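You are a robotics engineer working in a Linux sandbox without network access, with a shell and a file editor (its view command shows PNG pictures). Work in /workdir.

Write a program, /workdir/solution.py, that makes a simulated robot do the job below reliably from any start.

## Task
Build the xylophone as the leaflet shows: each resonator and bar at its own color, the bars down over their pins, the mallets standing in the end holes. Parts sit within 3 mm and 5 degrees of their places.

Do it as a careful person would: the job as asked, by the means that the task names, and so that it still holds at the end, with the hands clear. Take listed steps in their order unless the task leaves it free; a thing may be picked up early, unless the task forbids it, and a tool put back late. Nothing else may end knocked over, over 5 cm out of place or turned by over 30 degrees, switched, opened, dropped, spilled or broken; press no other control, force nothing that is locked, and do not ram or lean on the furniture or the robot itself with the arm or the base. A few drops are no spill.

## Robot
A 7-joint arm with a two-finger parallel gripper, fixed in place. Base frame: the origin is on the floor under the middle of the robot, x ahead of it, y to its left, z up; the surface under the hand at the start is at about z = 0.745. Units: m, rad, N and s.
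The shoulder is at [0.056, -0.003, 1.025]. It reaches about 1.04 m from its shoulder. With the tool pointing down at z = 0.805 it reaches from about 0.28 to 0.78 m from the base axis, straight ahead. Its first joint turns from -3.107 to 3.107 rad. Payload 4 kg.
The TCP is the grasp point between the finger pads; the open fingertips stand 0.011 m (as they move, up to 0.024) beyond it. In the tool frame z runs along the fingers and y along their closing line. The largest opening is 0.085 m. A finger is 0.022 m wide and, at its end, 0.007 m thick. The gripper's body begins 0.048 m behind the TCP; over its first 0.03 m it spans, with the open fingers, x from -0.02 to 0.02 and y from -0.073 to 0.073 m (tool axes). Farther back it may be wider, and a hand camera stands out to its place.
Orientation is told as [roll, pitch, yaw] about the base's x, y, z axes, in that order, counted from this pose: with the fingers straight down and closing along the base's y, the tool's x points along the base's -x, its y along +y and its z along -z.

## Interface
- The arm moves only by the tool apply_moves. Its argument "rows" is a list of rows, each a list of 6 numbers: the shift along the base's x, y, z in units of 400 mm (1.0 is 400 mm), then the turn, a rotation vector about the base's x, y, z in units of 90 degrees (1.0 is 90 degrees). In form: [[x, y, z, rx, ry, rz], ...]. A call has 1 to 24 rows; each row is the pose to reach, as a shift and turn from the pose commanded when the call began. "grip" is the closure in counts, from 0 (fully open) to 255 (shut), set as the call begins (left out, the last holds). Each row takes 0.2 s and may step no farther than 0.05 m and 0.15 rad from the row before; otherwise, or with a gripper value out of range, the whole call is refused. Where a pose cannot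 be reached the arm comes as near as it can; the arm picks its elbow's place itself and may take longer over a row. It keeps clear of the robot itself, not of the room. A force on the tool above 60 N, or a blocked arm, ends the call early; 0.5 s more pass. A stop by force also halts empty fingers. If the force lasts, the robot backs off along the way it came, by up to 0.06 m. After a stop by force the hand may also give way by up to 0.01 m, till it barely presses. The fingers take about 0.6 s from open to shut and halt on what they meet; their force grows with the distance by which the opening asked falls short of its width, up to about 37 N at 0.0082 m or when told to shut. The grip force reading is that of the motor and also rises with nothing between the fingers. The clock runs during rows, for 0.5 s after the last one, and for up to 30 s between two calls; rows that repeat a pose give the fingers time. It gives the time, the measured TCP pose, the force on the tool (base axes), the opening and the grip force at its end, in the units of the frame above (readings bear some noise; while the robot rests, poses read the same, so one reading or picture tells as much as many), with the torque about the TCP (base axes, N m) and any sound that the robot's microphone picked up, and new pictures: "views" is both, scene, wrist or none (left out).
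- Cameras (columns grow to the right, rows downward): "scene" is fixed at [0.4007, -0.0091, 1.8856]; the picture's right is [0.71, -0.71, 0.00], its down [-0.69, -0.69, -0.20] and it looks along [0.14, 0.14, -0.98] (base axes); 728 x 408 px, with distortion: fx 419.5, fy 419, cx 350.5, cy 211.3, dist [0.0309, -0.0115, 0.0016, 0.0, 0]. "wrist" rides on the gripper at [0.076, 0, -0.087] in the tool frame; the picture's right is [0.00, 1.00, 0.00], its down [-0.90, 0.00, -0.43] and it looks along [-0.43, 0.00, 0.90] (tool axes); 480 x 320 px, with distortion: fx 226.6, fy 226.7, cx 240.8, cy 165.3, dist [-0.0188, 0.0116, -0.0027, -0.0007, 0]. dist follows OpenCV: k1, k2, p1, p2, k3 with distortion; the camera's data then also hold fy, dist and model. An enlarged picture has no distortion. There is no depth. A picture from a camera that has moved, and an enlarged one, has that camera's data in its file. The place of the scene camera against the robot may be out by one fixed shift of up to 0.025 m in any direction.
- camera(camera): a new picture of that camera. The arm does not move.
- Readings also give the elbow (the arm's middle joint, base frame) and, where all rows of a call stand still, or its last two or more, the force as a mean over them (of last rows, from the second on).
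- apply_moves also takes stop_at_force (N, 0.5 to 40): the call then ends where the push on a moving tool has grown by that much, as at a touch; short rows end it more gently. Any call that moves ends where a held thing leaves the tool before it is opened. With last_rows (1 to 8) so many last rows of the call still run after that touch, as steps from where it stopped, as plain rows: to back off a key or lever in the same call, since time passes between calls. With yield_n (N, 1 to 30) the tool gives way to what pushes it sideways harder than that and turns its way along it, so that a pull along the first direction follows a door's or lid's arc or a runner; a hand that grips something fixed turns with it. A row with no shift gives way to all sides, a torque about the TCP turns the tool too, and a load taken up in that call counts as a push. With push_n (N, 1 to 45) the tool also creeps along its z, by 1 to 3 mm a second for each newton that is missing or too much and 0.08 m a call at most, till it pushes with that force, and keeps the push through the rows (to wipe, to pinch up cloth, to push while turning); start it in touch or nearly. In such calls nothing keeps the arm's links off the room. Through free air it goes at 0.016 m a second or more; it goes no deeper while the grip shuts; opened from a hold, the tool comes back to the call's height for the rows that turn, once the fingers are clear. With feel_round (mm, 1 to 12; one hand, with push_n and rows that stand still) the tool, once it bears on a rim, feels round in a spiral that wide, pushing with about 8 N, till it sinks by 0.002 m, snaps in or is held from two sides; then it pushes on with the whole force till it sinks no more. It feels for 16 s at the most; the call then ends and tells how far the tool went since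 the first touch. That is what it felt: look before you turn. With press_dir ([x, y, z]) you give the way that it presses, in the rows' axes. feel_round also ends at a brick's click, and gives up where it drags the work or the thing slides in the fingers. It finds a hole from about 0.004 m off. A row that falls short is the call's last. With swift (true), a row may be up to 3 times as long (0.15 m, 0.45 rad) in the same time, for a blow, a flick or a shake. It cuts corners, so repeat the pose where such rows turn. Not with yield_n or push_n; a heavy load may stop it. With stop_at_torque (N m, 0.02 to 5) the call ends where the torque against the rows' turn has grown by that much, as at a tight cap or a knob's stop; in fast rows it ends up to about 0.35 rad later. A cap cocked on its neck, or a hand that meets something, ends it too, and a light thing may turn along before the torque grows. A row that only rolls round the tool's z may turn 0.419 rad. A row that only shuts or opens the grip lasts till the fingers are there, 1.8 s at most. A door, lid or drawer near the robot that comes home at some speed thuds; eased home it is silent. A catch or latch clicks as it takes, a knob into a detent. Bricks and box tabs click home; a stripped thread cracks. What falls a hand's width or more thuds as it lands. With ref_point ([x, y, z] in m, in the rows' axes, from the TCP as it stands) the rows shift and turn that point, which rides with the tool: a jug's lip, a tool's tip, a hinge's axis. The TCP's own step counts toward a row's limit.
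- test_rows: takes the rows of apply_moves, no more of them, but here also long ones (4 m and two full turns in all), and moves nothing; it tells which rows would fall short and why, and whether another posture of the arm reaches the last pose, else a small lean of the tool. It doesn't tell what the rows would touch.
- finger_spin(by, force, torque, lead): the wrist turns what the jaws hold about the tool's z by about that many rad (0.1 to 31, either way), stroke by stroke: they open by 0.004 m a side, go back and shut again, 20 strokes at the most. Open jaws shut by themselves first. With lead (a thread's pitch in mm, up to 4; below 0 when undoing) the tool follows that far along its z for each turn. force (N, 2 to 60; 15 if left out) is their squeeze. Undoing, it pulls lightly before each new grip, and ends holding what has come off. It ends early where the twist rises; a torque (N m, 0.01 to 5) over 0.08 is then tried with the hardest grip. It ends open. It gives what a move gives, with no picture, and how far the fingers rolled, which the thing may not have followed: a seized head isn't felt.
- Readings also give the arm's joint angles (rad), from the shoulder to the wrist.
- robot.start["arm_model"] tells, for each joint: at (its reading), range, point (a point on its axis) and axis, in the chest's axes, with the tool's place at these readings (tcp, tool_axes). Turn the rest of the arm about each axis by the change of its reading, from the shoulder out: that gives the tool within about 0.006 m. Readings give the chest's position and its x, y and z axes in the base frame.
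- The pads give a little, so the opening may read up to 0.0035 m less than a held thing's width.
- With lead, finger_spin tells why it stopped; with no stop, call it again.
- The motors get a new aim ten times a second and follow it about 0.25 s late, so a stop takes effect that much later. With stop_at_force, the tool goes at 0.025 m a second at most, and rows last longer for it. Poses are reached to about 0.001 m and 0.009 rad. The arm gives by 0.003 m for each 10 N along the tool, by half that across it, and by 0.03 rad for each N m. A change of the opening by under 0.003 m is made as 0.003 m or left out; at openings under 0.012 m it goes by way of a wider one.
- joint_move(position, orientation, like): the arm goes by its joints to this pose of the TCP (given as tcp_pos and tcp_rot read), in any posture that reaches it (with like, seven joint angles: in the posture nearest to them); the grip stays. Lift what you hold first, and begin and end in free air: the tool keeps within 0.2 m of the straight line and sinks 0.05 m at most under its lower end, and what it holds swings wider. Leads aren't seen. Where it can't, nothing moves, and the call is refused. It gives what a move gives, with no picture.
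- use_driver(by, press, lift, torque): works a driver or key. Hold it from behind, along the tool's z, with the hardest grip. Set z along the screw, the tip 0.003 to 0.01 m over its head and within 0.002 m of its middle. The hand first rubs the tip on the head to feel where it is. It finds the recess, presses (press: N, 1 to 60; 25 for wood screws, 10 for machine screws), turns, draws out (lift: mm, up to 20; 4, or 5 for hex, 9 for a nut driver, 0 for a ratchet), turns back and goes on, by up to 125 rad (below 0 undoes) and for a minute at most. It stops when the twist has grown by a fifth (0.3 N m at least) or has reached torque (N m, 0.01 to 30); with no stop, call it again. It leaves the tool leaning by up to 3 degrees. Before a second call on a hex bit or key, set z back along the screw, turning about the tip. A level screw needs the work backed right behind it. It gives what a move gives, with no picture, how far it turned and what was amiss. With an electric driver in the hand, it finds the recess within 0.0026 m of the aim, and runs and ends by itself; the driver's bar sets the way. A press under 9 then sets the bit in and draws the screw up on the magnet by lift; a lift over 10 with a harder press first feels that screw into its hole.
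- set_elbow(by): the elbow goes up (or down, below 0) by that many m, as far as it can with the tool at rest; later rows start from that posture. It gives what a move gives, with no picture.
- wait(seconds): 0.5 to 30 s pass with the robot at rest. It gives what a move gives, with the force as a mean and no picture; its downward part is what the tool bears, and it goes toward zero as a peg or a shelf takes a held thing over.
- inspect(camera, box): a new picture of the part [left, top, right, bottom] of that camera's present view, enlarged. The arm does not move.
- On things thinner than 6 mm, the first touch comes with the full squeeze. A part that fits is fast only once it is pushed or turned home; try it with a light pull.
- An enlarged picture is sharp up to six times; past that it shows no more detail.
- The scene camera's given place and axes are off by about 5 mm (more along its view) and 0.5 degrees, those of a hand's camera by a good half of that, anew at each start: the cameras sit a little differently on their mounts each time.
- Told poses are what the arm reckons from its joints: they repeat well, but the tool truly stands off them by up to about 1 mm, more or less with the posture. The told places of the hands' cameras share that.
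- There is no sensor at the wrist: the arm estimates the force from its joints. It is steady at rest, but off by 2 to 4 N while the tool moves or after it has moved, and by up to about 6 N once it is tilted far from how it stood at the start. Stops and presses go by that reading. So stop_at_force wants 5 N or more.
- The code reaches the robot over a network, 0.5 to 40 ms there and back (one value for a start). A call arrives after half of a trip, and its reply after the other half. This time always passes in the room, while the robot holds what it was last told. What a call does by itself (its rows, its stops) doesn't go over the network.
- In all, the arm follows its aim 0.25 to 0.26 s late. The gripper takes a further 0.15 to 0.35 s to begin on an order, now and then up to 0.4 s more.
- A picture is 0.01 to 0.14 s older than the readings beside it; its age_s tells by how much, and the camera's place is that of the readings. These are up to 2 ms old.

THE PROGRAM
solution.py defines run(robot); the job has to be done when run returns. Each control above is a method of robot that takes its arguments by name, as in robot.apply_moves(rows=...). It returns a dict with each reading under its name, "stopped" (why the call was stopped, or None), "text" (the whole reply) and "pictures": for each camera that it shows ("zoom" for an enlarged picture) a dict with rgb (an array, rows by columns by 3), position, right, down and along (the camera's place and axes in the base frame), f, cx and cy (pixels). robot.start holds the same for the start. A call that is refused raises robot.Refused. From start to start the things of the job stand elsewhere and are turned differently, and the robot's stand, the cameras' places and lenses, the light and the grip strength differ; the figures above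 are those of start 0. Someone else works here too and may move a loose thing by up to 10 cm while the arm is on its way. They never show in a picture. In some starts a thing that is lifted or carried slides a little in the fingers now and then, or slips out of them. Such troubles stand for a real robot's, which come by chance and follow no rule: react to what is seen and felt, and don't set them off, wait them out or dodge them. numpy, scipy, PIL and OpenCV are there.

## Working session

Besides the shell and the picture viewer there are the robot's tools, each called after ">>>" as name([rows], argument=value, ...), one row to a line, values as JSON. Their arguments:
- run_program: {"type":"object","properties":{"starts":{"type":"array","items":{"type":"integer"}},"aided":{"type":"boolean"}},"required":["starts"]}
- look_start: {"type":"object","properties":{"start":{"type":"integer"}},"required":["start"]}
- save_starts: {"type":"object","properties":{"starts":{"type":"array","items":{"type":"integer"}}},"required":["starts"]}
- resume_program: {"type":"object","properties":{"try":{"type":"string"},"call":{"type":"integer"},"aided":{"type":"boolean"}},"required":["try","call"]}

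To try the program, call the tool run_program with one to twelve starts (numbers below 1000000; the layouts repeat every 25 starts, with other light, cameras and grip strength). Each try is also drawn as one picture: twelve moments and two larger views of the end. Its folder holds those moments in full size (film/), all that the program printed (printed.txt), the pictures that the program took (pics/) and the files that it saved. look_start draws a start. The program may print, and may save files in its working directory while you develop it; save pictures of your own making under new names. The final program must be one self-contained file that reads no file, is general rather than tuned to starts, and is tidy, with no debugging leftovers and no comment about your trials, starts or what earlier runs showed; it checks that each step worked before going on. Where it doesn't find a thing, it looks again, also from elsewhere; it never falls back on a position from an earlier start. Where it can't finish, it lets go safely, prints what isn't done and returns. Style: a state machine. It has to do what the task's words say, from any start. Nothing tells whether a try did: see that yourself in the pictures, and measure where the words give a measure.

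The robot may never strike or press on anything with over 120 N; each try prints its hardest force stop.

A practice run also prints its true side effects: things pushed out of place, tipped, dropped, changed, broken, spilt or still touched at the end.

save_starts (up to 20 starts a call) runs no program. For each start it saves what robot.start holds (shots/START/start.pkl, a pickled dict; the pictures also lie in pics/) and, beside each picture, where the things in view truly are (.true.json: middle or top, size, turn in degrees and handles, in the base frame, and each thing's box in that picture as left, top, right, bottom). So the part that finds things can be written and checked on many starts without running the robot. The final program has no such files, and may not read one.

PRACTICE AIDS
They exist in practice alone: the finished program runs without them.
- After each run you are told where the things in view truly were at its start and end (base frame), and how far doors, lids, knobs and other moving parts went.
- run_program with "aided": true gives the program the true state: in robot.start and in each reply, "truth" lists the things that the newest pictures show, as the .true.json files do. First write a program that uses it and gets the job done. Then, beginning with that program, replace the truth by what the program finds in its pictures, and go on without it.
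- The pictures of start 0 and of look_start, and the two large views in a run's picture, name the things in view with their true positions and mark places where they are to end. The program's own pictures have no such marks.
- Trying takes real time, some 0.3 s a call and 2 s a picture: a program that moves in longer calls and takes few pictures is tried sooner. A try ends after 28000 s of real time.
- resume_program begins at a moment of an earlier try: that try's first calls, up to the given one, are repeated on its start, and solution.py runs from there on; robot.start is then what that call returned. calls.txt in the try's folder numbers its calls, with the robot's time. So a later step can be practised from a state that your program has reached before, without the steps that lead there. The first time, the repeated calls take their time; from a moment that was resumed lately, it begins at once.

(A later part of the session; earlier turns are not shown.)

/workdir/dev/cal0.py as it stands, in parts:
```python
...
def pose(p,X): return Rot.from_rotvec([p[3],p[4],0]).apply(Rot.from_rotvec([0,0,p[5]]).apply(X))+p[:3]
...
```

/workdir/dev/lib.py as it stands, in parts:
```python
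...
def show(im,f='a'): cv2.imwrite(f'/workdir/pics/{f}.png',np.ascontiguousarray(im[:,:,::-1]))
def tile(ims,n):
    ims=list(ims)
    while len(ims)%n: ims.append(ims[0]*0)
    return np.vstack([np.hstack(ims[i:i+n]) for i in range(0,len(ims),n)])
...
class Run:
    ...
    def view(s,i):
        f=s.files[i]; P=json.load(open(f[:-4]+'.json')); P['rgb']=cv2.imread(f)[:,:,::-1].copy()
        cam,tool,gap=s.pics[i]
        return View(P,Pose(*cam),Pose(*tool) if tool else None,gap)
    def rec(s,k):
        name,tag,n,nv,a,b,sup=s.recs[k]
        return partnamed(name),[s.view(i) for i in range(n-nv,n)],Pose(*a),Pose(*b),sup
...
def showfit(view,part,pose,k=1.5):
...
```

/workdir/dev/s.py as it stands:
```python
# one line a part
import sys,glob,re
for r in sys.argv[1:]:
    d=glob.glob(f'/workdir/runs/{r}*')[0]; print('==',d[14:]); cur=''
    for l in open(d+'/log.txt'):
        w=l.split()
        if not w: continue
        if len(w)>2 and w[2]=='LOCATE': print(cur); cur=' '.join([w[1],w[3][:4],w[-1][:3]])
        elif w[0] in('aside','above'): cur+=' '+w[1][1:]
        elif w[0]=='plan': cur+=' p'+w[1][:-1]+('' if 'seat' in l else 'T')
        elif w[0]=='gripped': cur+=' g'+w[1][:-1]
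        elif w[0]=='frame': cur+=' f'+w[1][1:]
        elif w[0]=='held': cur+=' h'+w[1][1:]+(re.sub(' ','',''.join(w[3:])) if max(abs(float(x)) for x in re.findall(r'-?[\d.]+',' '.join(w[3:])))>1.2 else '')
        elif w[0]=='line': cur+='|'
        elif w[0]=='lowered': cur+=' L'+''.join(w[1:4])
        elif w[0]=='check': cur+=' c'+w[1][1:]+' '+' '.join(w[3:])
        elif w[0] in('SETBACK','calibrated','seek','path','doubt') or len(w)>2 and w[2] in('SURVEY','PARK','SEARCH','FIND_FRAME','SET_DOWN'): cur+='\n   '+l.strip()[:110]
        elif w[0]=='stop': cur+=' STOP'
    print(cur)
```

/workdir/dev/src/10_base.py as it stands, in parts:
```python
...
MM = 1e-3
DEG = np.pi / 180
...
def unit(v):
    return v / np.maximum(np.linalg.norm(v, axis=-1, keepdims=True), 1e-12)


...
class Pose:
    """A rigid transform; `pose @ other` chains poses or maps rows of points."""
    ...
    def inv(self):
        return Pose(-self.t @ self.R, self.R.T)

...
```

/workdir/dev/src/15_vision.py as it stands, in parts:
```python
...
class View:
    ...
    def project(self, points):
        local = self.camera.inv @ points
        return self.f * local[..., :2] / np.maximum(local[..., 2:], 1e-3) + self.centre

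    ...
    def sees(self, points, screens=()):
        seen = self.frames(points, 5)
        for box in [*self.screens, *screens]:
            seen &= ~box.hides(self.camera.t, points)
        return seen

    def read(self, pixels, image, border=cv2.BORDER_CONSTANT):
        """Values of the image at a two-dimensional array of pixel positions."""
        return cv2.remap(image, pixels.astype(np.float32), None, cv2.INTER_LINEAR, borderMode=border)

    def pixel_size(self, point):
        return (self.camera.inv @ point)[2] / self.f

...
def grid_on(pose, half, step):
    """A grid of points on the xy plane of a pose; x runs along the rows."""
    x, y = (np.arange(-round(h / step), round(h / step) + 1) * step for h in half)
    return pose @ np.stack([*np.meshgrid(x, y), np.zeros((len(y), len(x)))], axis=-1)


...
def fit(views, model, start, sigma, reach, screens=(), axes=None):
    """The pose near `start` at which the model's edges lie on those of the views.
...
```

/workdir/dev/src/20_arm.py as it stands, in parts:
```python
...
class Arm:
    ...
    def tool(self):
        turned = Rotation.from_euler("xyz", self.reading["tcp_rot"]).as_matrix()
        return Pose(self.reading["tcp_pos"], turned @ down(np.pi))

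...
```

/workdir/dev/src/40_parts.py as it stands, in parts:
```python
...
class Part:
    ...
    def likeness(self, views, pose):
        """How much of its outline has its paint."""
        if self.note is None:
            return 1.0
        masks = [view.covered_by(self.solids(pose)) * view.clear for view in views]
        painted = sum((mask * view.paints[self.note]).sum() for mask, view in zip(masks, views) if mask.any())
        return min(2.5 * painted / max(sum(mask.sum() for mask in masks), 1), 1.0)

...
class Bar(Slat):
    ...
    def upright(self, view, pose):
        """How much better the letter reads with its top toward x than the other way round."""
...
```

>>> run_program(starts=[131,132,113,117,118,120])

```text
start 131: the program ran to its end; ended at 748 s after 436 calls; force stops 0; side effects: none; picture: runs/032_start131/film.png
truly, at the start (base frame, m): xylophone frame middle [0.606, 0.041, 0.793], turned -93.0 degrees; red resonator middle [0.488, -0.283, 0.795], turned -91.0 degrees; red xylophone bar middle [0.49, 0.382, 0.761], turned -4.0 degrees; orange resonator middle [0.458, -0.15, 0.781], turned -67.0 degrees; orange xylophone bar middle [0.615, 0.365, 0.761], turned -4.0 degrees; yellow resonator middle [0.546, -0.284, 0.787], turned -91.0 degrees; yellow xylophone bar middle [0.364, 0.384, 0.761], turned -4.0 degrees; green resonator middle [0.369, -0.151, 0.759], turned -165.0 degrees; green xylophone bar middle [0.574, 0.376, 0.761], turned -4.0 degrees; teal resonator middle [0.43, -0.282, 0.781], turned -91.0 degrees; teal xylophone bar middle [0.448, 0.377, 0.761], turned -4.0 degrees; blue resonator middle [0.547, -0.228, 0.778], turned -91.0 degrees; blue xylophone bar middle [0.658, 0.37, 0.761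], turned -4.0 degrees; purple resonator middle [0.372, -0.281, 0.776], turned -91.0 degrees; purple xylophone bar middle [0.531, 0.371, 0.761], turned -4.0 degrees; pink resonator middle [0.489, -0.227, 0.774], turned -91.0 degrees
truly, at the end (base frame, m): xylophone frame middle [0.606, 0.041, 0.793], turned -93.0 degrees; red xylophone bar middle [0.613, 0.18, 0.853], turned -93.0 degrees; orange xylophone bar middle [0.612, 0.141, 0.853], turned -93.0 degrees; yellow resonator middle [0.61, 0.102, 0.809], turned -4.0 degrees; yellow xylophone bar middle [0.609, 0.101, 0.853], turned -93.0 degrees; green resonator middle [0.608, 0.062, 0.811], turned -38.0 degrees; green xylophone bar middle [0.607, 0.061, 0.853], turned -93.0 degrees; teal resonator middle [0.606, 0.022, 0.815], turned -26.0 degrees; teal xylophone bar middle [0.605, 0.021, 0.853], turned -93.0 degrees; blue resonator middle [0.604, -0.018, 0.818], turned -95.0 degrees; blue xylophone bar middle [0.603, -0.019, 0.853], turned -93.0 degrees; purple resonator middle [0.602, -0.06, 0.82], turned -94.0 degrees; purple xylophone bar middle [0.6, -0.06, 0.853], turned -93.0 degrees; pink resonator middle [0.6, -0.098, 0.821], turned -20.0 degrees; pink xylophone bar middle [0.597, -0.099, 0.853], turned -93.0 degrees; pin rail middle [0.648, 0.038, 0.848], turned 87.0 degrees
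The xylophone is built.

start 132: the program ran to its end; ended at 786 s after 480 calls; force stops 0; side effects: none; picture: runs/032_start132/film.png
truly, at the start (base frame, m): xylophone frame middle [0.604, -0.002, 0.793], turned -82.0 degrees; red resonator middle [0.536, -0.313, 0.795], turned -90.0 degrees; red xylophone bar middle [0.527, 0.343, 0.761], turned -4.0 degrees; orange resonator middle [0.472, -0.206, 0.781], turned -16.0 degrees; orange xylophone bar middle [0.653, 0.327, 0.761], turned -4.0 degrees; yellow resonator middle [0.637, -0.311, 0.787], turned 2.0 degrees; yellow xylophone bar middle [0.401, 0.343, 0.761], turned -4.0 degrees; green resonator middle [0.42, -0.257, 0.785], turned -90.0 degrees; green xylophone bar middle [0.611, 0.338, 0.761], turned -4.0 degrees; teal resonator middle [0.478, -0.313, 0.781], turned -90.0 degrees; teal xylophone bar middle [0.485, 0.338, 0.761], turned -4.0 degrees; blue resonator middle [0.594, -0.257, 0.778], turned -90.0 degrees; blue xylophone bar middle [0.695, 0.333, 0.761], turned -4.0 degrees; purple resonator middle [0.42, -0.313, 0.776], turned -90.0 degrees; purple xylophone bar middle [0.569, 0.333, 0.761], turned -4.0 degrees; pink resonator middle [0.536, -0.257, 0.774], turned -90.0 degrees
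truly, at the end (base frame, m): xylophone frame middle [0.604, -0.002, 0.793], turned -82.0 degrees; red resonator middle [0.585, 0.136, 0.801], turned -52.0 degrees; red xylophone bar middle [0.585, 0.137, 0.853], turned -82.0 degrees; orange resonator middle [0.591, 0.098, 0.805], turned 81.0 degrees; orange xylophone bar middle [0.59, 0.097, 0.853], turned -82.0 degrees; yellow resonator middle [0.597, 0.057, 0.809], turned 129.0 degrees; yellow xylophone bar middle [0.595, 0.058, 0.853], turned -82.0 degrees; green resonator middle [0.602, 0.017, 0.811], turned -112.0 degrees; green xylophone bar middle [0.601, 0.018, 0.853], turned -82.0 degrees; teal xylophone bar middle [0.607, -0.021, 0.853], turned -81.0 degrees; blue xylophone bar middle [0.613, -0.061, 0.853], turned -82.0 degrees; purple resonator middle [0.619, -0.102, 0.82], turned -96.0 degrees; purple xylophone bar middle [0.569, 0.333, 0.761], turned -4.0 degrees; pink xylophone bar middle [0.623, -0.14, 0.853], turned -82.0 degrees; pin rail middle [0.646, 0.004, 0.848], turned 98.0 degrees; xylophone mallet middle [0.677, -0.257, 0.851], turned -90.0 degrees
Not mounted: purple bar, mallet, mallet

start 113: the program ran to its end; ended at 694 s after 404 calls; force stops 0; side effects: none; picture: runs/032_start113/film.png
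truly, at the start (base frame, m): xylophone frame middle [0.55, -0.036, 0.793], turned -106.0 degrees; red resonator middle [0.486, -0.366, 0.795], turned -95.0 degrees; red xylophone bar middle [0.488, 0.31, 0.761], turned -2.0 degrees; orange resonator middle [0.433, -0.306, 0.791], turned -95.0 degrees; orange xylophone bar middle [0.614, 0.299, 0.761], turned -2.0 degrees; yellow resonator middle [0.543, -0.371, 0.787], turned -95.0 degrees; yellow xylophone bar middle [0.331, 0.326, 0.757], turned -3.0 degrees; green resonator middle [0.375, -0.301, 0.785], turned -95.0 degrees; green xylophone bar middle [0.572, 0.308, 0.761], turned -2.0 degrees; teal resonator middle [0.428, -0.361, 0.781], turned -95.0 degrees; teal xylophone bar middle [0.446, 0.303, 0.761], turned -2.0 degrees; blue resonator middle [0.548, -0.316, 0.778], turned -95.0 degrees; blue xylophone bar middle [0.656, 0.306, 0.761], turned -2.0 degrees; purple resonator middle [0.37, -0.356, 0.776], turned -95.0 degrees; purple xylophone bar middle [0.53, 0.301, 0.761], turned -2.0 degrees; pink resonator middle [0.491, -0.311, 0.774], turned -95.0 degrees
truly, at the end (base frame, m): xylophone frame middle [0.55, -0.035, 0.793], turned -106.0 degrees; red resonator middle [0.589, 0.099, 0.801], turned -35.0 degrees; red xylophone bar middle [0.488, 0.31, 0.761], turned -2.0 degrees; orange resonator middle [0.578, 0.062, 0.805], turned -16.0 degrees; orange xylophone bar middle [0.614, 0.299, 0.761], turned -2.0 degrees; yellow resonator middle [0.567, 0.023, 0.809], turned -23.0 degrees; yellow xylophone bar middle [0.331, 0.326, 0.757], turned -3.0 degrees; green resonator middle [0.556, -0.015, 0.811], turned -21.0 degrees; green xylophone bar middle [0.572, 0.308, 0.761], turned -2.0 degrees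; teal resonator middle [0.545, -0.054, 0.815], turned -22.0 degrees; teal xylophone bar middle [0.446, 0.303, 0.761], turned -2.0 degrees; blue resonator middle [0.546, -0.308, 0.779], turned -131.0 degrees; blue xylophone bar middle [0.656, 0.306, 0.761], turned -2.0 degrees; purple resonator middle [0.524, -0.132, 0.82], turned -65.0 degrees; purple xylophone bar middle [0.53, 0.301, 0.761], turned -2.0 degrees; pink resonator middle [0.513, -0.171, 0.821], turned -143.0 degrees
Not mounted: blue resonator, pin rail, pin rail, red bar, orange bar, yellow bar, green bar, teal bar, blue bar, purple bar, pink bar, mallet, mallet

start 117: the program ran to its end; ended at 897 s after 528 calls; force stops 0; side effects: none; picture: runs/032_start117/film.png
truly, at the start (base frame, m): xylophone frame middle [0.566, -0.058, 0.793], turned -96.0 degrees; red resonator middle [0.486, -0.372, 0.795], turned -87.0 degrees; red xylophone bar middle [0.479, 0.292, 0.761], turned -2.0 degrees; orange resonator middle [0.432, -0.264, 0.781], turned 66.0 degrees; orange xylophone bar middle [0.605, 0.279, 0.761], turned -2.0 degrees; yellow resonator middle [0.585, -0.365, 0.787], turned 7.0 degrees; yellow xylophone bar middle [0.325, 0.234, 0.76], turned 6.0 degrees; green resonator middle [0.367, -0.322, 0.785], turned -87.0 degrees; green xylophone bar middle [0.563, 0.289, 0.761], turned -2.0 degrees; teal resonator middle [0.428, -0.375, 0.781], turned -87.0 degrees; teal xylophone bar middle [0.437, 0.286, 0.761], turned -2.0 degrees; blue resonator middle [0.541, -0.313, 0.778], turned -87.0 degrees; blue xylophone bar middle [0.647, 0.286, 0.761], turned -2.0 degrees; purple resonator middle [0.37, -0.378, 0.776], turned -87.0 degrees; purple xylophone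 bar middle [0.521, 0.283, 0.761], turned -2.0 degrees; pink resonator middle [0.483, -0.316, 0.774], turned -87.0 degrees
truly, at the end (base frame, m): xylophone frame middle [0.566, -0.058, 0.793], turned -96.0 degrees; red resonator middle [0.58, 0.081, 0.801], turned -32.0 degrees; red xylophone bar middle [0.58, 0.081, 0.853], turned -95.0 degrees; orange resonator middle [0.577, 0.043, 0.805], turned 150.0 degrees; orange xylophone bar middle [0.576, 0.041, 0.853], turned 85.0 degrees; yellow resonator middle [0.573, 0.002, 0.809], turned -148.0 degrees; yellow xylophone bar middle [0.572, 0.002, 0.853], turned -95.0 degrees; green resonator middle [0.568, -0.038, 0.811], turned -1.0 degrees; green xylophone bar middle [0.568, -0.038, 0.853], turned -95.0 degrees; teal resonator middle [0.565, -0.078, 0.815], turned -92.0 degrees; teal xylophone bar middle [0.563, -0.078, 0.853], turned -95.0 degrees; blue resonator middle [0.561, -0.118, 0.818], turned -31.0 degrees; blue xylophone bar middle [0.56, -0.117, 0.853], turned -95.0 degrees; purple resonator middle [0.556, -0.158, 0.82], turned -107.0 degrees; purple xylophone bar middle [0.556, -0.158, 0.853], turned -95.0 degrees; pink resonator middle [0.553, -0.198, 0.821], turned -123.0 degrees
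Not mounted: mallet

start 118: the program ran to its end; ended at 717 s after 399 calls; force stops 0; side effects: none; picture: runs/032_start118/film.png
truly, at the start (base frame, m): xylophone frame middle [0.556, -0.107, 0.793], turned -84.0 degrees; red resonator middle [0.486, -0.413, 0.795], turned -90.0 degrees; red xylophone bar middle [0.484, 0.239, 0.761], turned 0.0 degrees; orange resonator middle [0.428, -0.357, 0.791], turned -90.0 degrees; orange xylophone bar middle [0.61, 0.231, 0.761], turned 0.0 degrees; yellow resonator middle [0.544, -0.413, 0.787], turned -90.0 degrees; yellow xylophone bar middle [0.355, 0.149, 0.761], turned -1.0 degrees; green resonator middle [0.331, -0.284, 0.759], turned -9.0 degrees; green xylophone bar middle [0.568, 0.239, 0.761], turned 0.0 degrees; teal resonator middle [0.428, -0.413, 0.781], turned -90.0 degrees; teal xylophone bar middle [0.442, 0.231, 0.761], turned 0.0 degrees; blue resonator middle [0.544, -0.357, 0.778], turned -90.0 degrees; blue xylophone bar middle [0.652, 0.239, 0.761], turned 0.0 degrees; purple resonator middle [0.37, -0.413, 0.776], turned -90.0 degrees; purple xylophone bar middle [0.526, 0.231, 0.761], turned 0.0 degrees; pink resonator middle [0.486, -0.357, 0.774], turned -90.0 degrees
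truly, at the end (base frame, m): xylophone frame middle [0.556, -0.107, 0.793], turned -84.0 degrees; red resonator middle [0.543, 0.032, 0.801], turned -38.0 degrees; red xylophone bar middle [0.543, 0.032, 0.853], turned -84.0 degrees; orange resonator middle [0.547, -0.008, 0.805], turned -98.0 degrees; orange xylophone bar middle [0.547, -0.007, 0.853], turned -84.0 degrees; yellow resonator middle [0.551, -0.048, 0.809], turned -98.0 degrees; yellow xylophone bar middle [0.551, -0.047, 0.853], turned -84.0 degrees; green resonator middle [0.554, -0.088, 0.811], turned -135.0 degrees; green xylophone bar middle [0.555, -0.087, 0.853], turned -84.0 degrees; teal resonator middle [0.559, -0.128, 0.815], turned -97.0 degrees; teal xylophone bar middle [0.559, -0.126, 0.853], turned -84.0 degrees; blue resonator middle [0.563, -0.167, 0.818], turned 169.0 degrees; blue xylophone bar middle [0.562, -0.166, 0.853], turned -84.0 degrees; purple resonator middle [0.566, -0.207, 0.82], turned -87.0 degrees; purple xylophone bar middle [0.566, -0.206, 0.853], turned -84.0 degrees; pink resonator middle [0.571, -0.247, 0.821], turned -132.0 degrees
The xylophone is built.

start 120: the program ran to its end; ended at 774 s after 415 calls; force stops 0; side effects: none; picture: runs/032_start120/film.png
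truly, at the start (base frame, m): xylophone frame middle [0.575, -0.05, 0.793], turned -90.0 degrees; red resonator middle [0.486, -0.363, 0.795], turned -90.0 degrees; red xylophone bar middle [0.489, 0.287, 0.761], turned 0.0 degrees; orange resonator middle [0.406, -0.254, 0.781], turned -122.0 degrees; orange xylophone bar middle [0.615, 0.279, 0.761], turned 0.0 degrees; yellow resonator middle [0.544, -0.363, 0.787], turned -90.0 degrees; yellow xylophone bar middle [0.354, 0.218, 0.761], turned -177.0 degrees; green resonator middle [0.37, -0.307, 0.785], turned -90.0 degrees; green xylophone bar middle [0.573, 0.287, 0.761], turned 0.0 degrees; teal resonator middle [0.428, -0.363, 0.781], turned -90.0 degrees; teal xylophone bar middle [0.447, 0.279, 0.761], turned 0.0 degrees; blue resonator middle [0.544, -0.307, 0.778], turned -90.0 degrees; blue xylophone bar middle [0.676, 0.205, 0.761], turned 3.0 degrees; purple resonator middle [0.37, -0.363, 0.776], turned -90.0 degrees; purple xylophone bar middle [0.531, 0.279, 0.761], turned 0.0 degrees; pink resonator middle [0.463, -0.198, 0.764], turned -119.0 degrees
truly, at the end (base frame, m): xylophone frame middle [0.575, -0.05, 0.793], turned -90.0 degrees; red resonator middle [0.576, 0.09, 0.801], turned -29.0 degrees; red xylophone bar middle [0.573, 0.09, 0.853], turned -90.0 degrees; orange resonator middle [0.575, 0.051, 0.805], turned -32.0 degrees; orange xylophone bar middle [0.574, 0.05, 0.853], turned -90.0 degrees; yellow resonator middle [0.576, 0.011, 0.809], turned 1.0 degrees; yellow xylophone bar middle [0.574, 0.01, 0.853], turned -90.0 degrees; green resonator middle [0.576, -0.031, 0.811], turned -89.0 degrees; green xylophone bar middle [0.575, -0.03, 0.853], turned -90.0 degrees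; teal resonator middle [0.576, -0.07, 0.815], turned -104.0 degrees; teal xylophone bar middle [0.574, -0.07, 0.853], turned -90.0 degrees; blue resonator middle [0.576, -0.111, 0.818], turned -75.0 degrees; blue xylophone bar middle [0.574, -0.11, 0.853], turned -90.0 degrees; purple resonator middle [0.575, -0.151, 0.82], turned -104.0 degrees; purple xylophone bar middle [0.575, -0.15, 0.853], turned -90.0 degrees; pink resonator middle [0.575, -0.191, 0.821], turned 112.0 degrees
The xylophone is built.
```

```bash
cd /workdir/dev && python3 q.py 032 | cut -c1-170; grep -h elbow /workdir/runs/032*/log.txt | head -5
```

```text
== 032_start113 pin rail, red bar, orange bar, yellow bar, green bar, teal bar, blue bar, purple bar, pink bar, mallet, mallet
   #61 MOUN oran reso | held 0.77 76 [-2.8, 0.1, 3.1] [-0.5, 0.1, -0.0]
   #61 MOUN oran reso | stop force [-0.5, -2.1, 1.4] [0.3, -0.2, 53.3] 
   #82 MOUN yell reso | held 0.68 76 [-2.1, 0.0, 3.0] [0.0, 0.3, -0.0]
   #98 MOUN gree reso | held 0.69 76 [-2.7, 0.0, 3.2] [0.0, 0.1, -0.0]
   #117 MOUN teal reso | held 0.71 72 [-2.4, 0.0, 3.4] [-0.0, -0.8, 0.0]
   #136 MOUN blue reso | stop topped in row 4: the held thing left the tool; the commanded pose i [-0.6, -1.8, 0.1] [10.7, -167.4, 40.7] 
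   #136 MOUN blue reso | SETBACK blue resonator the arm was stopped on its way
   #145 SEAR blue reso | doubt mallet 0.32 74 <8.7 -4.0 -0.3 y0.0 t3.1>
     search mallet 0.30 131 0.30 <359.6 -338.6 935.2 y0.1 t4.7>
     search blue resonator 0.39 170 0.39 <541.0 -282.7 764.1 y-81.5 t91.1>
   294s #151 SURV blue reso
     search mallet 0.67 170 0.67 <625.0 -379.4 935.1 y-0.0 t2.0>
   #172 LOCA blue reso | SETBACK blue resonator the part is not where it was
     search blue resonator 0.48 148 0.38 <541.6 -283.9 764.1 y-81.4 t94.8>
   #187 LOCA blue reso | SETBACK blue resonator there is no way to grip the part
     search blue resonator 0.39 148 0.39 <550.9 -332.7 763.4 y-79.1 t89.8>
   ... 19 more
   low: aside 0.2 (#340) above 0.75 (#54) frame 0.93 (#209) held 0.64 (#98) check 0.76 (#128)
== 032_start117 Not mounted: mallet
   #239 MOUN oran bar | held 0.86 71 [11.9, 0.2, 4.1] [0.1, -3.1, 0.1]
   #286 PICK teal bar | stop topped in row 6: the held thing left the tool; the commanded pose i [0.2, 0.0, -2.2] [0.3, 0.5, 0.4] 
   #286 PICK teal bar | SETBACK teal bar the arm was stopped on its way
     search teal bar 0.94 222 0.94 <438.2 285.7 761.1 y87.7 t0.5>
   #384 MOUN mall | stop ut of reach, approached as far as the arm can: row 2 (row 2: joint  [-1.5, -0.1, -0.3] [-9.2, -15.0, 71.5]  [0.162, 0.752, -0.09
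   #384 MOUN mall | SETBACK mallet the arm was stopped on its way
   #386 RECO mall | stop ut of reach, approached as far as the arm can: row 3 (row 3: joint  [-1.9, -0.1, -1.4] [22.9, 4.7, -39.6]  [0.161, 0.728, -0.113
   #386 RECO mall | stop force [0.1, 0.6, 0.2] [0.4, 0.0, 84.6] 
     search mallet 0.62 225 0.62 <708.4 51.5 764.1 y30.8 t88.5>
   #403 LOCA mall | SETBACK mallet there is no way to grip the part
     search mallet 0.86 234 0.86 <710.5 52.7 758.1 y122.4 t90.2>
   #418 LOCA mall | SETBACK mallet there is no way to grip the part
     search mallet 0.85 234 0.85 <710.2 52.4 757.0 y122.4 t90.6>
   #449 LOCA mall | SETBACK mallet there is no way to grip the part
     search mallet 0.82 234 0.82 <710.3 52.7 757.5 y122.4 t90.5>
   #464 LOCA mall | SETBACK mallet there is no way to grip the part
   ... 7 more
   low: aside 0.63 (#232) above 0.51 (#232) frame 0.79 (#448) held 0.77 (#254) check 0.86 (#231) m#448 3.3 (9mm)
== 032_start118 The xylophone is built.
   181s #87 SET_ gree reso
   #121 MOUN teal reso | stop force [0.6, 0.6, -0.4] [0.0, -0.1, 35.3] 
   #211 MOUN pin rail | held 0.84 73 [0.5, -0.0, 3.4] [-0.2, 2.2, 0.0]
   #347 MOUN pink bar | held 0.81 71 [3.2, 0.1, -0.5] [-0.2, -0.6, -0.0]
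   #367 MOUN mall | held 0.85 76 [-0.3, -0.0, 0.9] [0.2, -2.9, -0.1]
   low: aside 0.76 (#65) above 0.67 (#360) frame 0.66 (#375) held 0.79 (#280) check 0.85 (#272) m#375 1.7 (5mm) m#391 1.3 (4mm)
== 032_start120 The xylophone is built.
   286s #152 SET_ pink reso
   #152 SET_ pink reso | held 0.94 42 [1.0, 0.1, -1.0] [0.1, 3.8, -0.0]
   314s #166 SET_ pink reso
   #166 SET_ pink reso | held 0.97 66 [-1.6, 0.2, 1.9] [-0.1, 3.1, -0.1]
   #192 REVI pink reso | stop unfolding [-0.909, 1.194, -1.55, 1.311, -1.934, -1.649, 1.679] [-0.909, 1.194, -1.55, 1.311, -1.934, -1.649, 1.679]
   #205 MOUN pin rail | held 0.87 65 [-1.4, 0.3, 3.3] [-0.0, 2.0, -0.1]
   #224 MOUN pin rail | held 0.81 69 [-1.8, 0.4, 3.3] [0.9, 2.8, -0.1]
   #247 MOUN red bar | held 0.82 72 [0.1, 0.1, 3.3] [-0.0, -0.2, -0.0]
   #277 MOUN yell bar | held 0.89 71 [2.8, -0.0, -1.6] [-0.1, -0.8, 0.0]
   #328 MOUN blue bar | held 0.84 70 [0.1, -0.0, 3.4] [0.1, -0.1, -0.3]
   #360 MOUN pink bar | held 0.77 71 [2.4, 0.1, 3.2] [-0.0, -0.7, 0.2]
   low: aside 0.57 (#159) above 0.61 (#145) frame 0.7 (#399) held 0.74 (#224) check 0.83 (#254) m#391 1.4 (5mm) m#407 1.3 (5mm)
== 032_start131 The xylophone is built.
   196s #92 SET_ gree reso
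   #193 MOUN pin rail | held 0.87 63 [0.7, 0.2, -3.8] [-0.1, -1.3, 0.0]
   #206 LOCA pin rail | path 9 room -0.64 top 1.04
   #331 LOCA purp bar | SETBACK purple bar the part is not where it was
     search purple bar 0.80 222 0.64 <531.8 370.1 761.9 y85.7 t1.6>
   #346 LOCA purp bar | SETBACK purple bar the part is not where it was
     search purple bar 0.78 236 0.50 <530.8 370.4 761.7 y85.5 t11.6>
   #383 MOUN pink bar | held 0.87 70 [3.4, 0.1, -0.8] [-0.1, -0.9, 0.1]
   low: aside 0.69 (#119) above 0.72 (#151) frame 0.68 (#411) held 0.72 (#282) check 0.81 (#243) m#411 3.2 (7mm) m#428 1.2 (5mm)
== 032_start132 Not mounted: purple bar, mallet, mallet
   #108 MOUN teal reso | stop force [-1.5, -0.6, 0.3] [0.4, 0.0, 37.4] 
   #200 MOUN pin rail | held 0.92 113 [1.2, 0.0, 4.2] [0.3, 4.1, 0.0]
   #310 LOCA purp bar | SETBACK purple bar the part is not where it was
     search purple bar 0.97 222 0.78 <568.9 333.7 762.2 y86.4 t0.4>
   #325 LOCA purp bar | SETBACK purple bar the part is not where it was
     search purple bar 0.97 222 0.62 <568.9 333.9 762.0 y86.4 t0.2>
   #340 LOCA purp bar | SETBACK purple bar the part is not where it was
     search purple bar 0.96 222 0.49 <569.0 333.9 762.3 y86.5 t0.4>
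   #371 LOCA purp bar | SETBACK purple bar the part is not where it was
     search purple bar 0.98 222 0.40 <569.0 333.9 761.5 y86.4 t0.7>
   #386 LOCA purp bar | SETBACK purple bar the part is not where it was
     search purple bar 0.37 222 0.37 <565.1 271.1 761.9 y86.6 t1.4>
   665s #401 SURV purp bar
     search purple bar 0.92 272 0.30 <568.6 333.8 761.7 y86.5 t1.0>
   690s #421 SURV purp bar
     search purple bar 0.96 223 0.31 <569.4 333.9 761.7 y86.4 t1.1>
   ... 4 more
   low: aside 0.73 (#101) above 0.72 (#101) frame 0.83 (#315) held 0.8 (#362) check 0.86 (#191)
  elbow 0.74 [-0.2, -0.0, 0.7, 1.7, -0.1, 1.3, 0.7] [0.0, -0.1, -0.2]
  elbow 0.68 [-0.5, 0.5, 0.5, 1.0, -0.3, 1.5, 0.6] [-0.1, -0.0, -0.4]
  elbow 0.81 [-0.4, 0.8, 0.3, 0.6, -0.1, 1.7, -1.3] [0.4, -0.1, 0.0]
  elbow 0.51 [-0.3, 0.0, 0.5, 1.7, -0.1, 1.3, 0.5] [-0.5, 0.0, -0.1]
  elbow 0.83 [-0.2, 0.7, 0.5, 0.7, -0.2, 1.5, -1.3] [-0.0, 0.1, 0.3]
```

```bash
cd /workdir/dev && python3 s.py 032_start113 | cut -c1-250 | sed -n 4,12p; Q=1 python3 - <<'EOF'
from lib import *
R=Run('032_start113')
ks=[k for k,r in enumerate(R.recs) if r[0] in('red resonator','yellow resonator','green resonator') and r[1]=='held']; print(ks)
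ims=[]
for k in ks[:6]:
    p,V,a,b,sup=R.rec(k); v=V[-1]; im=showfit(v,p,b,3); c=(v.project(b.t)*3).astype(int); ims.append(im[max(c[1]-160,0):,max(c[0]-200,0):][:400,:400])
show(tile([cv2.resize(i,(400,400)) for i in ims],3))
EOF
```

```text
   seek 0.80 0.97 299 <552.5 -38.6 835.2 y-105.7 t0.0>
   calibrated 0.79 [-1.2, 0.9, 5.8] <550.0 -35.6 829.9 y-105.7 t0.0>
   32 #15 SURVEY None
#37 red res .78 p0.3 .77 g32.9 f.97 h.80[-0.9,-0.1,1.7][0.1,-0.6,0.0] f.98 h.81||| L[-0.2,-0.1,-0.9] f.95 c.83 <0.6 -0.4 -1.4 y0.0 t0.3>
#54 oran res .82 p0.4 .79 g32.9 f.98 h.77[-2.8,0.1,3.1][-0.5,0.1,-0.0] f.97 h.69| STOP L[0.1,-0.4,52.8] f.97 h.70 f.97 h.81|| L[-1.1,-0.8,-0.4] f.98 c.85 <1.2 -0.5 -0.5 y0.0 t0.1>
#75 yell res .81 p0.4 .81 g32.9 f.97 h.68[-2.1,0.0,3.0][0.0,0.3,-0.0] f.96 h.69|| L[-1.2,0.4,-0.4] f.97 c.83 <1.1 0.2 -0.8 y0.0 t0.2>
#91 gree res .89 p0.4 .78 g32.9 f.96 h.69[-2.7,0.0,3.2][0.0,0.1,-0.0] f.97 h.64| L[-1.4,0.3,0.6] f.98 c.81 <1.1 0.3 -1.4 y0.0 t0.2> f.98 f.99
#110 teal res .77 p0.4 .78 g32.9 f.97 h.71[-2.4,0.0,3.4][-0.0,-0.8,0.0] f.97 h.68||||| L[-1.0,0.3,-0.8] f.97 c.76 <1.0 0.1 -1.0 y0.0 t0.2>
#129 blue res .77 p1.1 .76 g31.9 STOP
[3, 4, 17, 18, 23, 24]
```

View /workdir/pics/a.png

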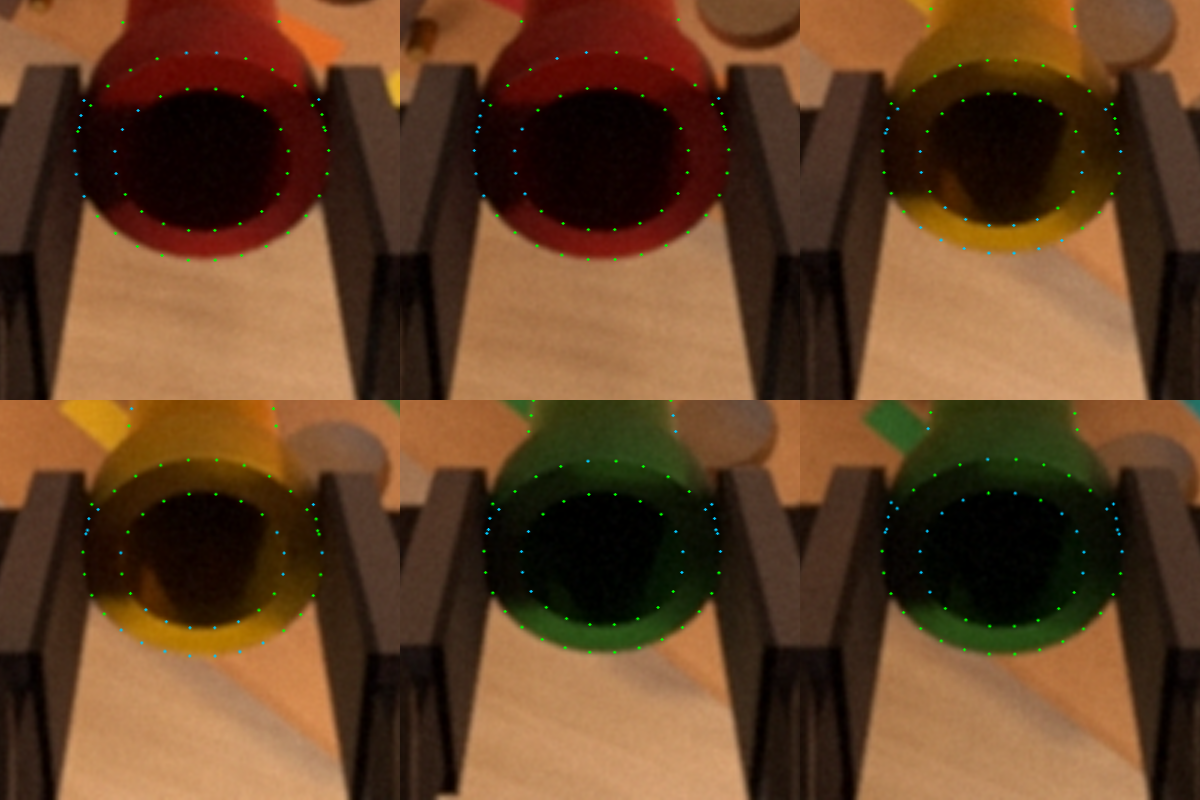

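```bash
cd /workdir/dev && cat > t7.py <<'EOF'
from lib import *
import lib
orig=find_edges
def make(gamma,k):
    def fe(view,edges,reach):
        at,normal,strength=orig(view,edges,reach)
        if not hasattr(view,'lin') or view.g!=gamma: view.lin=(view.rgb.astype(np.float32)/255)**gamma; view.g=gamma
        along=normal[:,::-1]*(1,-1); off=np.arange(-2*k-3,2*k+4)/2
        across=at[:,None]+normal[:,None]*off[:,None]
        prof=sum(view.read(across+j*along[:,None],view.lin,cv2.BORDER_REPLICATE) for j in(-1,0,1))
        d=gaussian_filter1d(prof,1.7,axis=1,order=1); m=len(off)//2
        s=np.maximum((d*unit(d[:,m])[:,None]).sum(2),1e-9)
        w=s[:,3:-3]; b=w.argmax(1)+3; r=np.arange(len(at)); l,t,rr=(s[r,b+j] for j in(-1,0,1))
        fine=np.clip((l-rr)/(2*np.minimum(l-2*t+rr,-1e-9)),-.5,.5)
        return at+normal*(off[b]+fine/2)[:,None],normal,strength
    return fe
sigma=np.r_[3*MM,1*MM,1.5*MM,2*DEG,3*DEG,1.5*DEG]
for d in sorted(glob.glob('/workdir/runs/03[12]*')):
    R=Run(d[14:]); seen=set(); data=[]
    for k,r in enumerate(R.recs):
        if 'reson' in r[0] and r[1]=='held' and r[0] not in seen:
            seen.add(r[0]); p,V,a,b,sup=R.rec(k)
            if a.tilt<.1: data.append((p,V,a))
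    out=[]
    for f in (orig,make(1.0,1.5),make(2.2,1.5)):
        lib.find_edges=f
        E=np.array([V[0].tool.R.T@(fit(V,p.edges,a,sigma,3*MM,(),V[0].tool.R).pose.t-a.t)/MM for p,V,a in data])
        out.append('x %5.1f±%.1f z %5.1f±%.1f'%(np.median(E[:,0]),E[:,0].std(),np.median(E[:,2]),E[:,2].std()))
    print(d[-3:],len(data),' | '.join(out))
EOF
Q=1 python3 t7.py
```

```text
100 8 x  -1.0±0.1 z   1.4±0.1 | x  -1.0±0.2 z   1.4±0.2 | x  -0.7±0.2 z   1.1±0.2
102 8 x  -1.1±0.2 z   1.5±0.2 | x  -1.0±0.2 z   1.4±0.2 | x  -0.7±0.2 z   1.0±0.3
103 8 x  -0.9±0.3 z   1.4±0.2 | x  -0.9±0.3 z   1.3±0.2 | x  -0.7±0.2 z   1.2±0.2
106 3 x  -0.8±0.2 z   1.1±0.0 | x  -0.7±0.2 z   1.0±0.0 | x  -0.7±0.2 z   0.8±0.1
107 6 x  -0.8±0.2 z   1.1±0.1 | x  -0.8±0.2 z   1.0±0.1 | x  -0.6±0.2 z   0.9±0.2
112 8 x  -0.6±0.4 z   1.0±0.2 | x  -0.6±0.4 z   1.0±0.2 | x  -0.4±0.4 z   0.8±0.2
113 7 x  -1.1±0.4 z   1.6±0.4 | x  -1.4±0.4 z   1.5±0.4 | x  -0.8±0.3 z   1.0±0.3
117 8 x  -0.8±0.2 z   1.2±0.2 | x  -0.8±0.2 z   1.2±0.2 | x  -0.6±0.2 z   1.1±0.2
118 8 x  -1.2±0.3 z   1.7±0.1 | x  -1.1±0.3 z   1.6±0.2 | x  -0.7±0.3 z   1.2±0.2
120 7 x  -0.6±0.1 z   0.8±0.2 | x  -0.6±0.1 z   0.8±0.2 | x  -0.4±0.2 z   0.6±0.2
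131 8 x  -1.4±0.2 z   1.4±0.2 | x  -1.3±0.2 z   1.3±0.2 | x  -0.9±0.3 z   1.1±0.2
132 8 x  -0.7±0.2 z   0.8±0.3 | x  -0.7±0.3 z   0.8±0.3 | x  -0.5±0.2 z   0.6±0.2
```

```bash
cd /workdir/dev && Q=1 python3 - <<'EOF'
from lib import *
ims=[]
for r,name,tag,idx in (('032_start118','pink bar','held',(0,1)),('032_start117','orange bar','rest',(0,2)),('032_start117','orange bar','held',(0,)),('032_start132','purple bar','rest',(0,))):
    R=Run(r); ks=[k for k,x in enumerate(R.recs) if x[0]==name and x[1]==tag]
    for i in idx:
        p,V,a,b,sup=R.rec(ks[i]); im=showfit(V[-1],p,b,1.1); cv2.putText(im,'%s %d %.2f'%(r[-3:],ks[i],sup),(5,18),0,.6,(255,255,255),2); ims.append(im)
        print(r,name,ks[i],(a.inv@b).t*1e3,p.likeness(V[-1:],b),[round(p.upright(v,b),4) for v in V])
show(tile(ims,3))
EOF
```

```text
032_start118 pink bar 120 [ 3.18 -0.06  0.53] 1.0 [np.float64(0.0657)]
032_start118 pink bar 121 [-1.52 -0.   -0.63] 1.0 [np.float64(0.0699)]
032_start117 orange bar 69 [ 4.    0.89 -0.61] 1.0 [np.float64(0.0254)]
032_start117 orange bar 71 [-0.   -0.06 -0.01] 1.0 [np.float64(0.015)]
032_start117 orange bar 72 [11.88 -0.21 -4.1 ] 1.0 [np.float64(-0.0345)]
032_start132 purple bar 108 [0.31 0.75 0.56] 0.039477274925036776 [np.float64(0.1209)]
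```

View /workdir/pics/a.png

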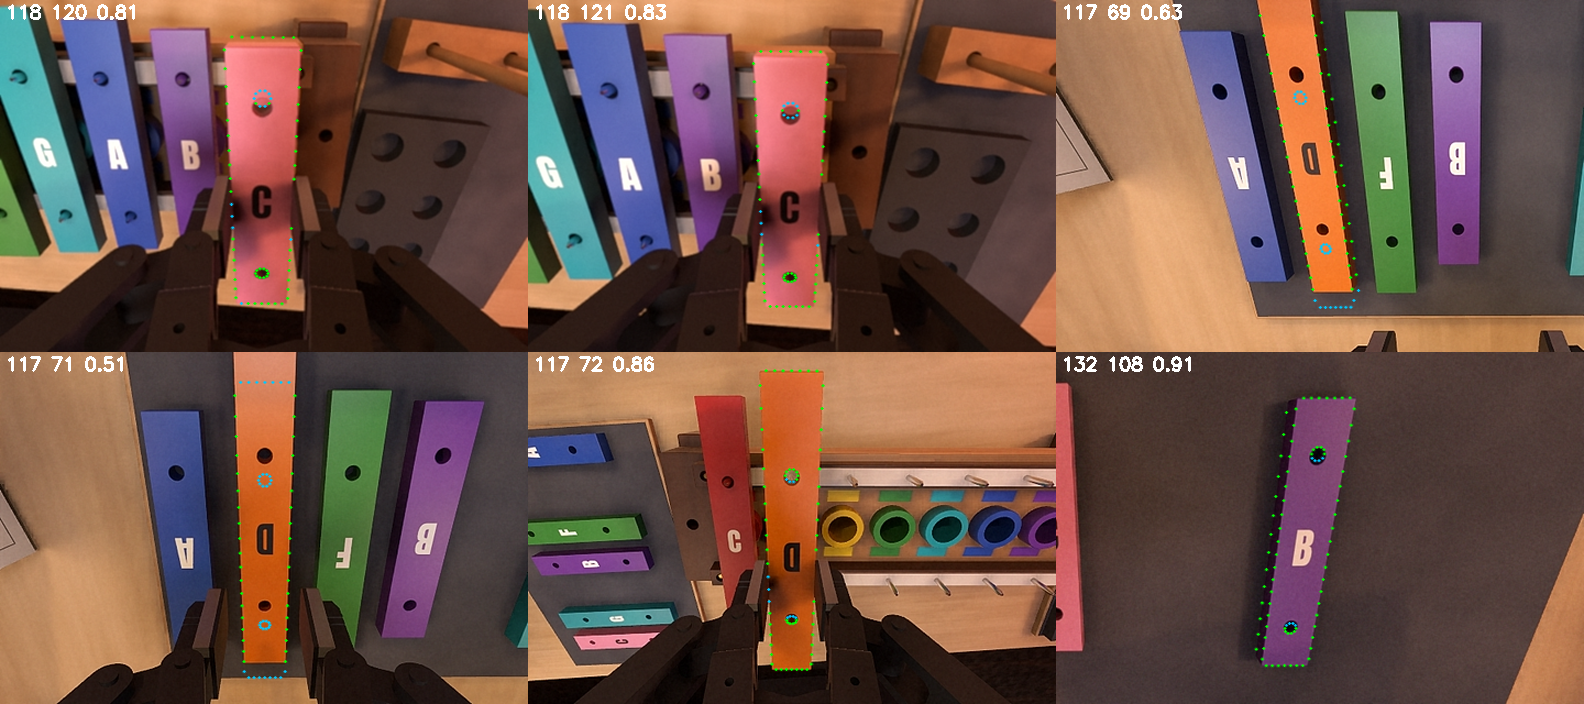

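```bash
cd /workdir/dev && grep -n -A14 "#377 LOCATE\|#37[0-9] LOCATE" /workdir/runs/032_start117/log.txt | cut -c1-330 | tail -16; Q=1 python3 - <<'EOF'
from lib import *
from collections import defaultdict
D=defaultdict(list)
for d in sorted(glob.glob('/workdir/runs/032*'))+sorted(glob.glob('/workdir/runs/031_start1[01][02]')):
    R=Run(d[14:])
    for k,r in enumerate(R.recs):
        if ' bar' in r[0] and r[6]>.72 and r[3]==1:
            p,V,a,b,sup=R.rec(k); u=p.upright(V[0],b)*V[0].pixel_size(b.t)**2/MM**2
            if u: D[r[0]].append(u)
for k,v in D.items(): print(k,len(v),(np.sort(v)[[0,1,2,3,len(v)//2]]*100).round(1))
EOF
```

```text
393:666 #376 LOCATE mallet
394-  aside 0.86 74 <0.2 -1.4 -0.1 y0.0 t1.6>
395-  plan 1.91 <2.8 0.0 13.4 y0.0 t168.0> seat tool <623.4 -369.8 998.1 y-135.1 t166.7> -135.04
396-  above 0.72 0.70 76 <-1.1 0.9 1.7 y0.0 t1.7> <624.1 -366.4 936.4 y0.0 t1.6>
397-677 #381 PICK mallet
398-  gripped 24.70 20.00 [-0.1, 0.3, -0.5] [-1.3, -0.7, 0.6]
399-684 #384 MOUNT mallet
400-  stop out of reach, approached as far as the arm can: row 2 (row 2: joint 6 at its end (1 is at the shoulder); short by 0.013 m and 0.07 rad) [-1.5, -0.1, -0.3] [-9.2, -15.0, 71.5]  [0.162, 0.752, -0.099, 0.529, 0.049, 2.054, -0.129]
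401-SETBACK mallet the arm was stopped on its way
402-690 #386 RECOVER mallet
403-  stop out of reach, approached as far as the arm can: row 3 (row 3: joint 6 at its end (1 is at the shoulder); short by 0.004 m and 0.017 rad) [-1.9, -0.1, -1.4] [22.9, 4.7, -39.6]  [0.161, 0.728, -0.113, 0.541, 0.058, 2.056, -0.136]
404-  stop stopped in row 5: the force on the tool changed by as much as was asked; the commanded pose now lies on the row's line, as far along as the tool got [0.1, 0.6, 0.2] [0.4, 0.0, 84.6] 
405-703 #393 REVIEW mallet
406-  frame 0.95 60 <-0.2 -0.1 -0.1 y-0.0 t0.0>
407-  frame 0.96 58 <-0.1 -0.0 0.0 y0.0 t0.0>
red bar 45 [-1.7 -1.6 -0.7 -0.6  3.4]
orange bar 46 [-4.1 -3.9 -3.1 -2.4  3.7]
yellow bar 46 [-2.9 -2.8 -2.2 -2.2 12.6]
green bar 46 [-2.3 -2.1 -1.8 -0.9 19.4]
teal bar 44 [0.  0.  0.1 0.2 1.7]
blue bar 50 [5.2 5.4 5.5 6.  7.1]
purple bar 45 [2.7 3.  3.4 3.5 3.9]
pink bar 40 [-2.4 -2.1 -0.8  0.6  4.4]
```

```bash
cd /workdir/dev && Q=1 python3 - <<'EOF'
from lib import *
from collections import defaultdict
D=defaultdict(list)
for d in sorted(glob.glob('/workdir/runs/032*'))+sorted(glob.glob('/workdir/runs/031_start1[01][02]')):
    R=Run(d[14:])
    for k,r in enumerate(R.recs):
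        if ' bar' in r[0] and r[6]>.72 and r[3]==1 and not(d[-3:]=='117' and r[0][0]=='o'):
            p,V,a,b,sup=R.rec(k); v=V[0]
            field=grid_on(b@Pose(-p.tip),(.014,.009),.25*MM)
            if v.sees(field[::16,::14]).all():
                D[p.note].append((v.read(v.project(field),v.lab).transpose(1,0,2)[::-1,::-1],v.pixel_size(b.t),d[-3:],k,r[1]))
pickle.dump(dict(D),open('letters.pkl','wb'))
ims=[]
for n in range(8):
    A=[]
    for patch,*_ in D[n]:
        ink=np.abs(patch[...,0]-np.median(patch[...,0])); A.append(np.clip(ink/np.percentile(ink,97),0,1))
    m=np.median(A,axis=0); ims.append(np.dstack([np.uint8(m*255)]*3))
    ys,xs=np.where(m>.5); print(n,(xs.min()-36)/4,(xs.max()-36)/4,(ys.min()-56)/4,(ys.max()-56)/4)
show(cv2.resize(tile(ims,8),None,fx=2.5,fy=2.5))
EOF
```

```text
0 -4.25 4.0 -8.75 8.75
1 -4.25 4.0 -8.5 8.5
2 -3.25 3.25 -8.25 8.75
3 -3.25 3.5 -8.75 9.0
4 -4.25 4.0 -8.5 9.0
5 -4.75 4.25 -8.75 9.0
6 -4.25 4.5 -8.75 9.0
7 -4.25 3.75 -8.75 8.75
```

View /workdir/pics/a.png

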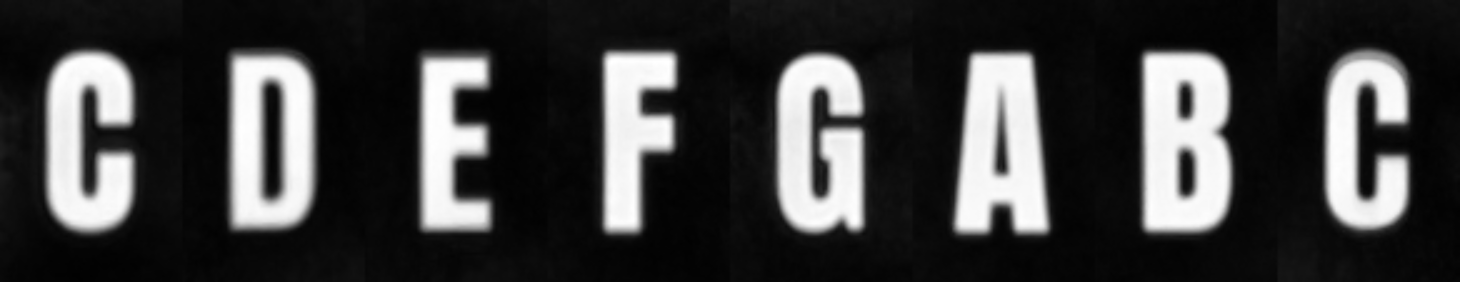

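```bash
cd /workdir/dev && Q=1 python3 - <<'EOF'
from lib import *
R=Run('032_start113'); ks=[(k,x[2]) for k,x in enumerate(R.recs) if x[0]=='blue resonator']; print(ks[:5])
n=ks[2][1]
ims=[cv2.putText(cv2.resize(R.view(i).rgb,(480,320)),str(i),(5,18),0,.6,(255,255,255),2) for i in (n,n+4,n+5,n+6,ks[3][1]-1)]
R=Run('032_start117'); ks=[(k,x[2]) for k,x in enumerate(R.recs) if x[0]=='mallet']; print(ks[:5])
ims.append(cv2.resize(R.view(ks[3][1]-3).rgb,(480,320)))
show(tile(ims,3))
EOF
```

```text
[(32, 46), (33, 47), (34, 47), (35, 64), (36, 72)]
[(121, 126), (122, 127), (123, 127), (124, 135), (125, 143)]
```

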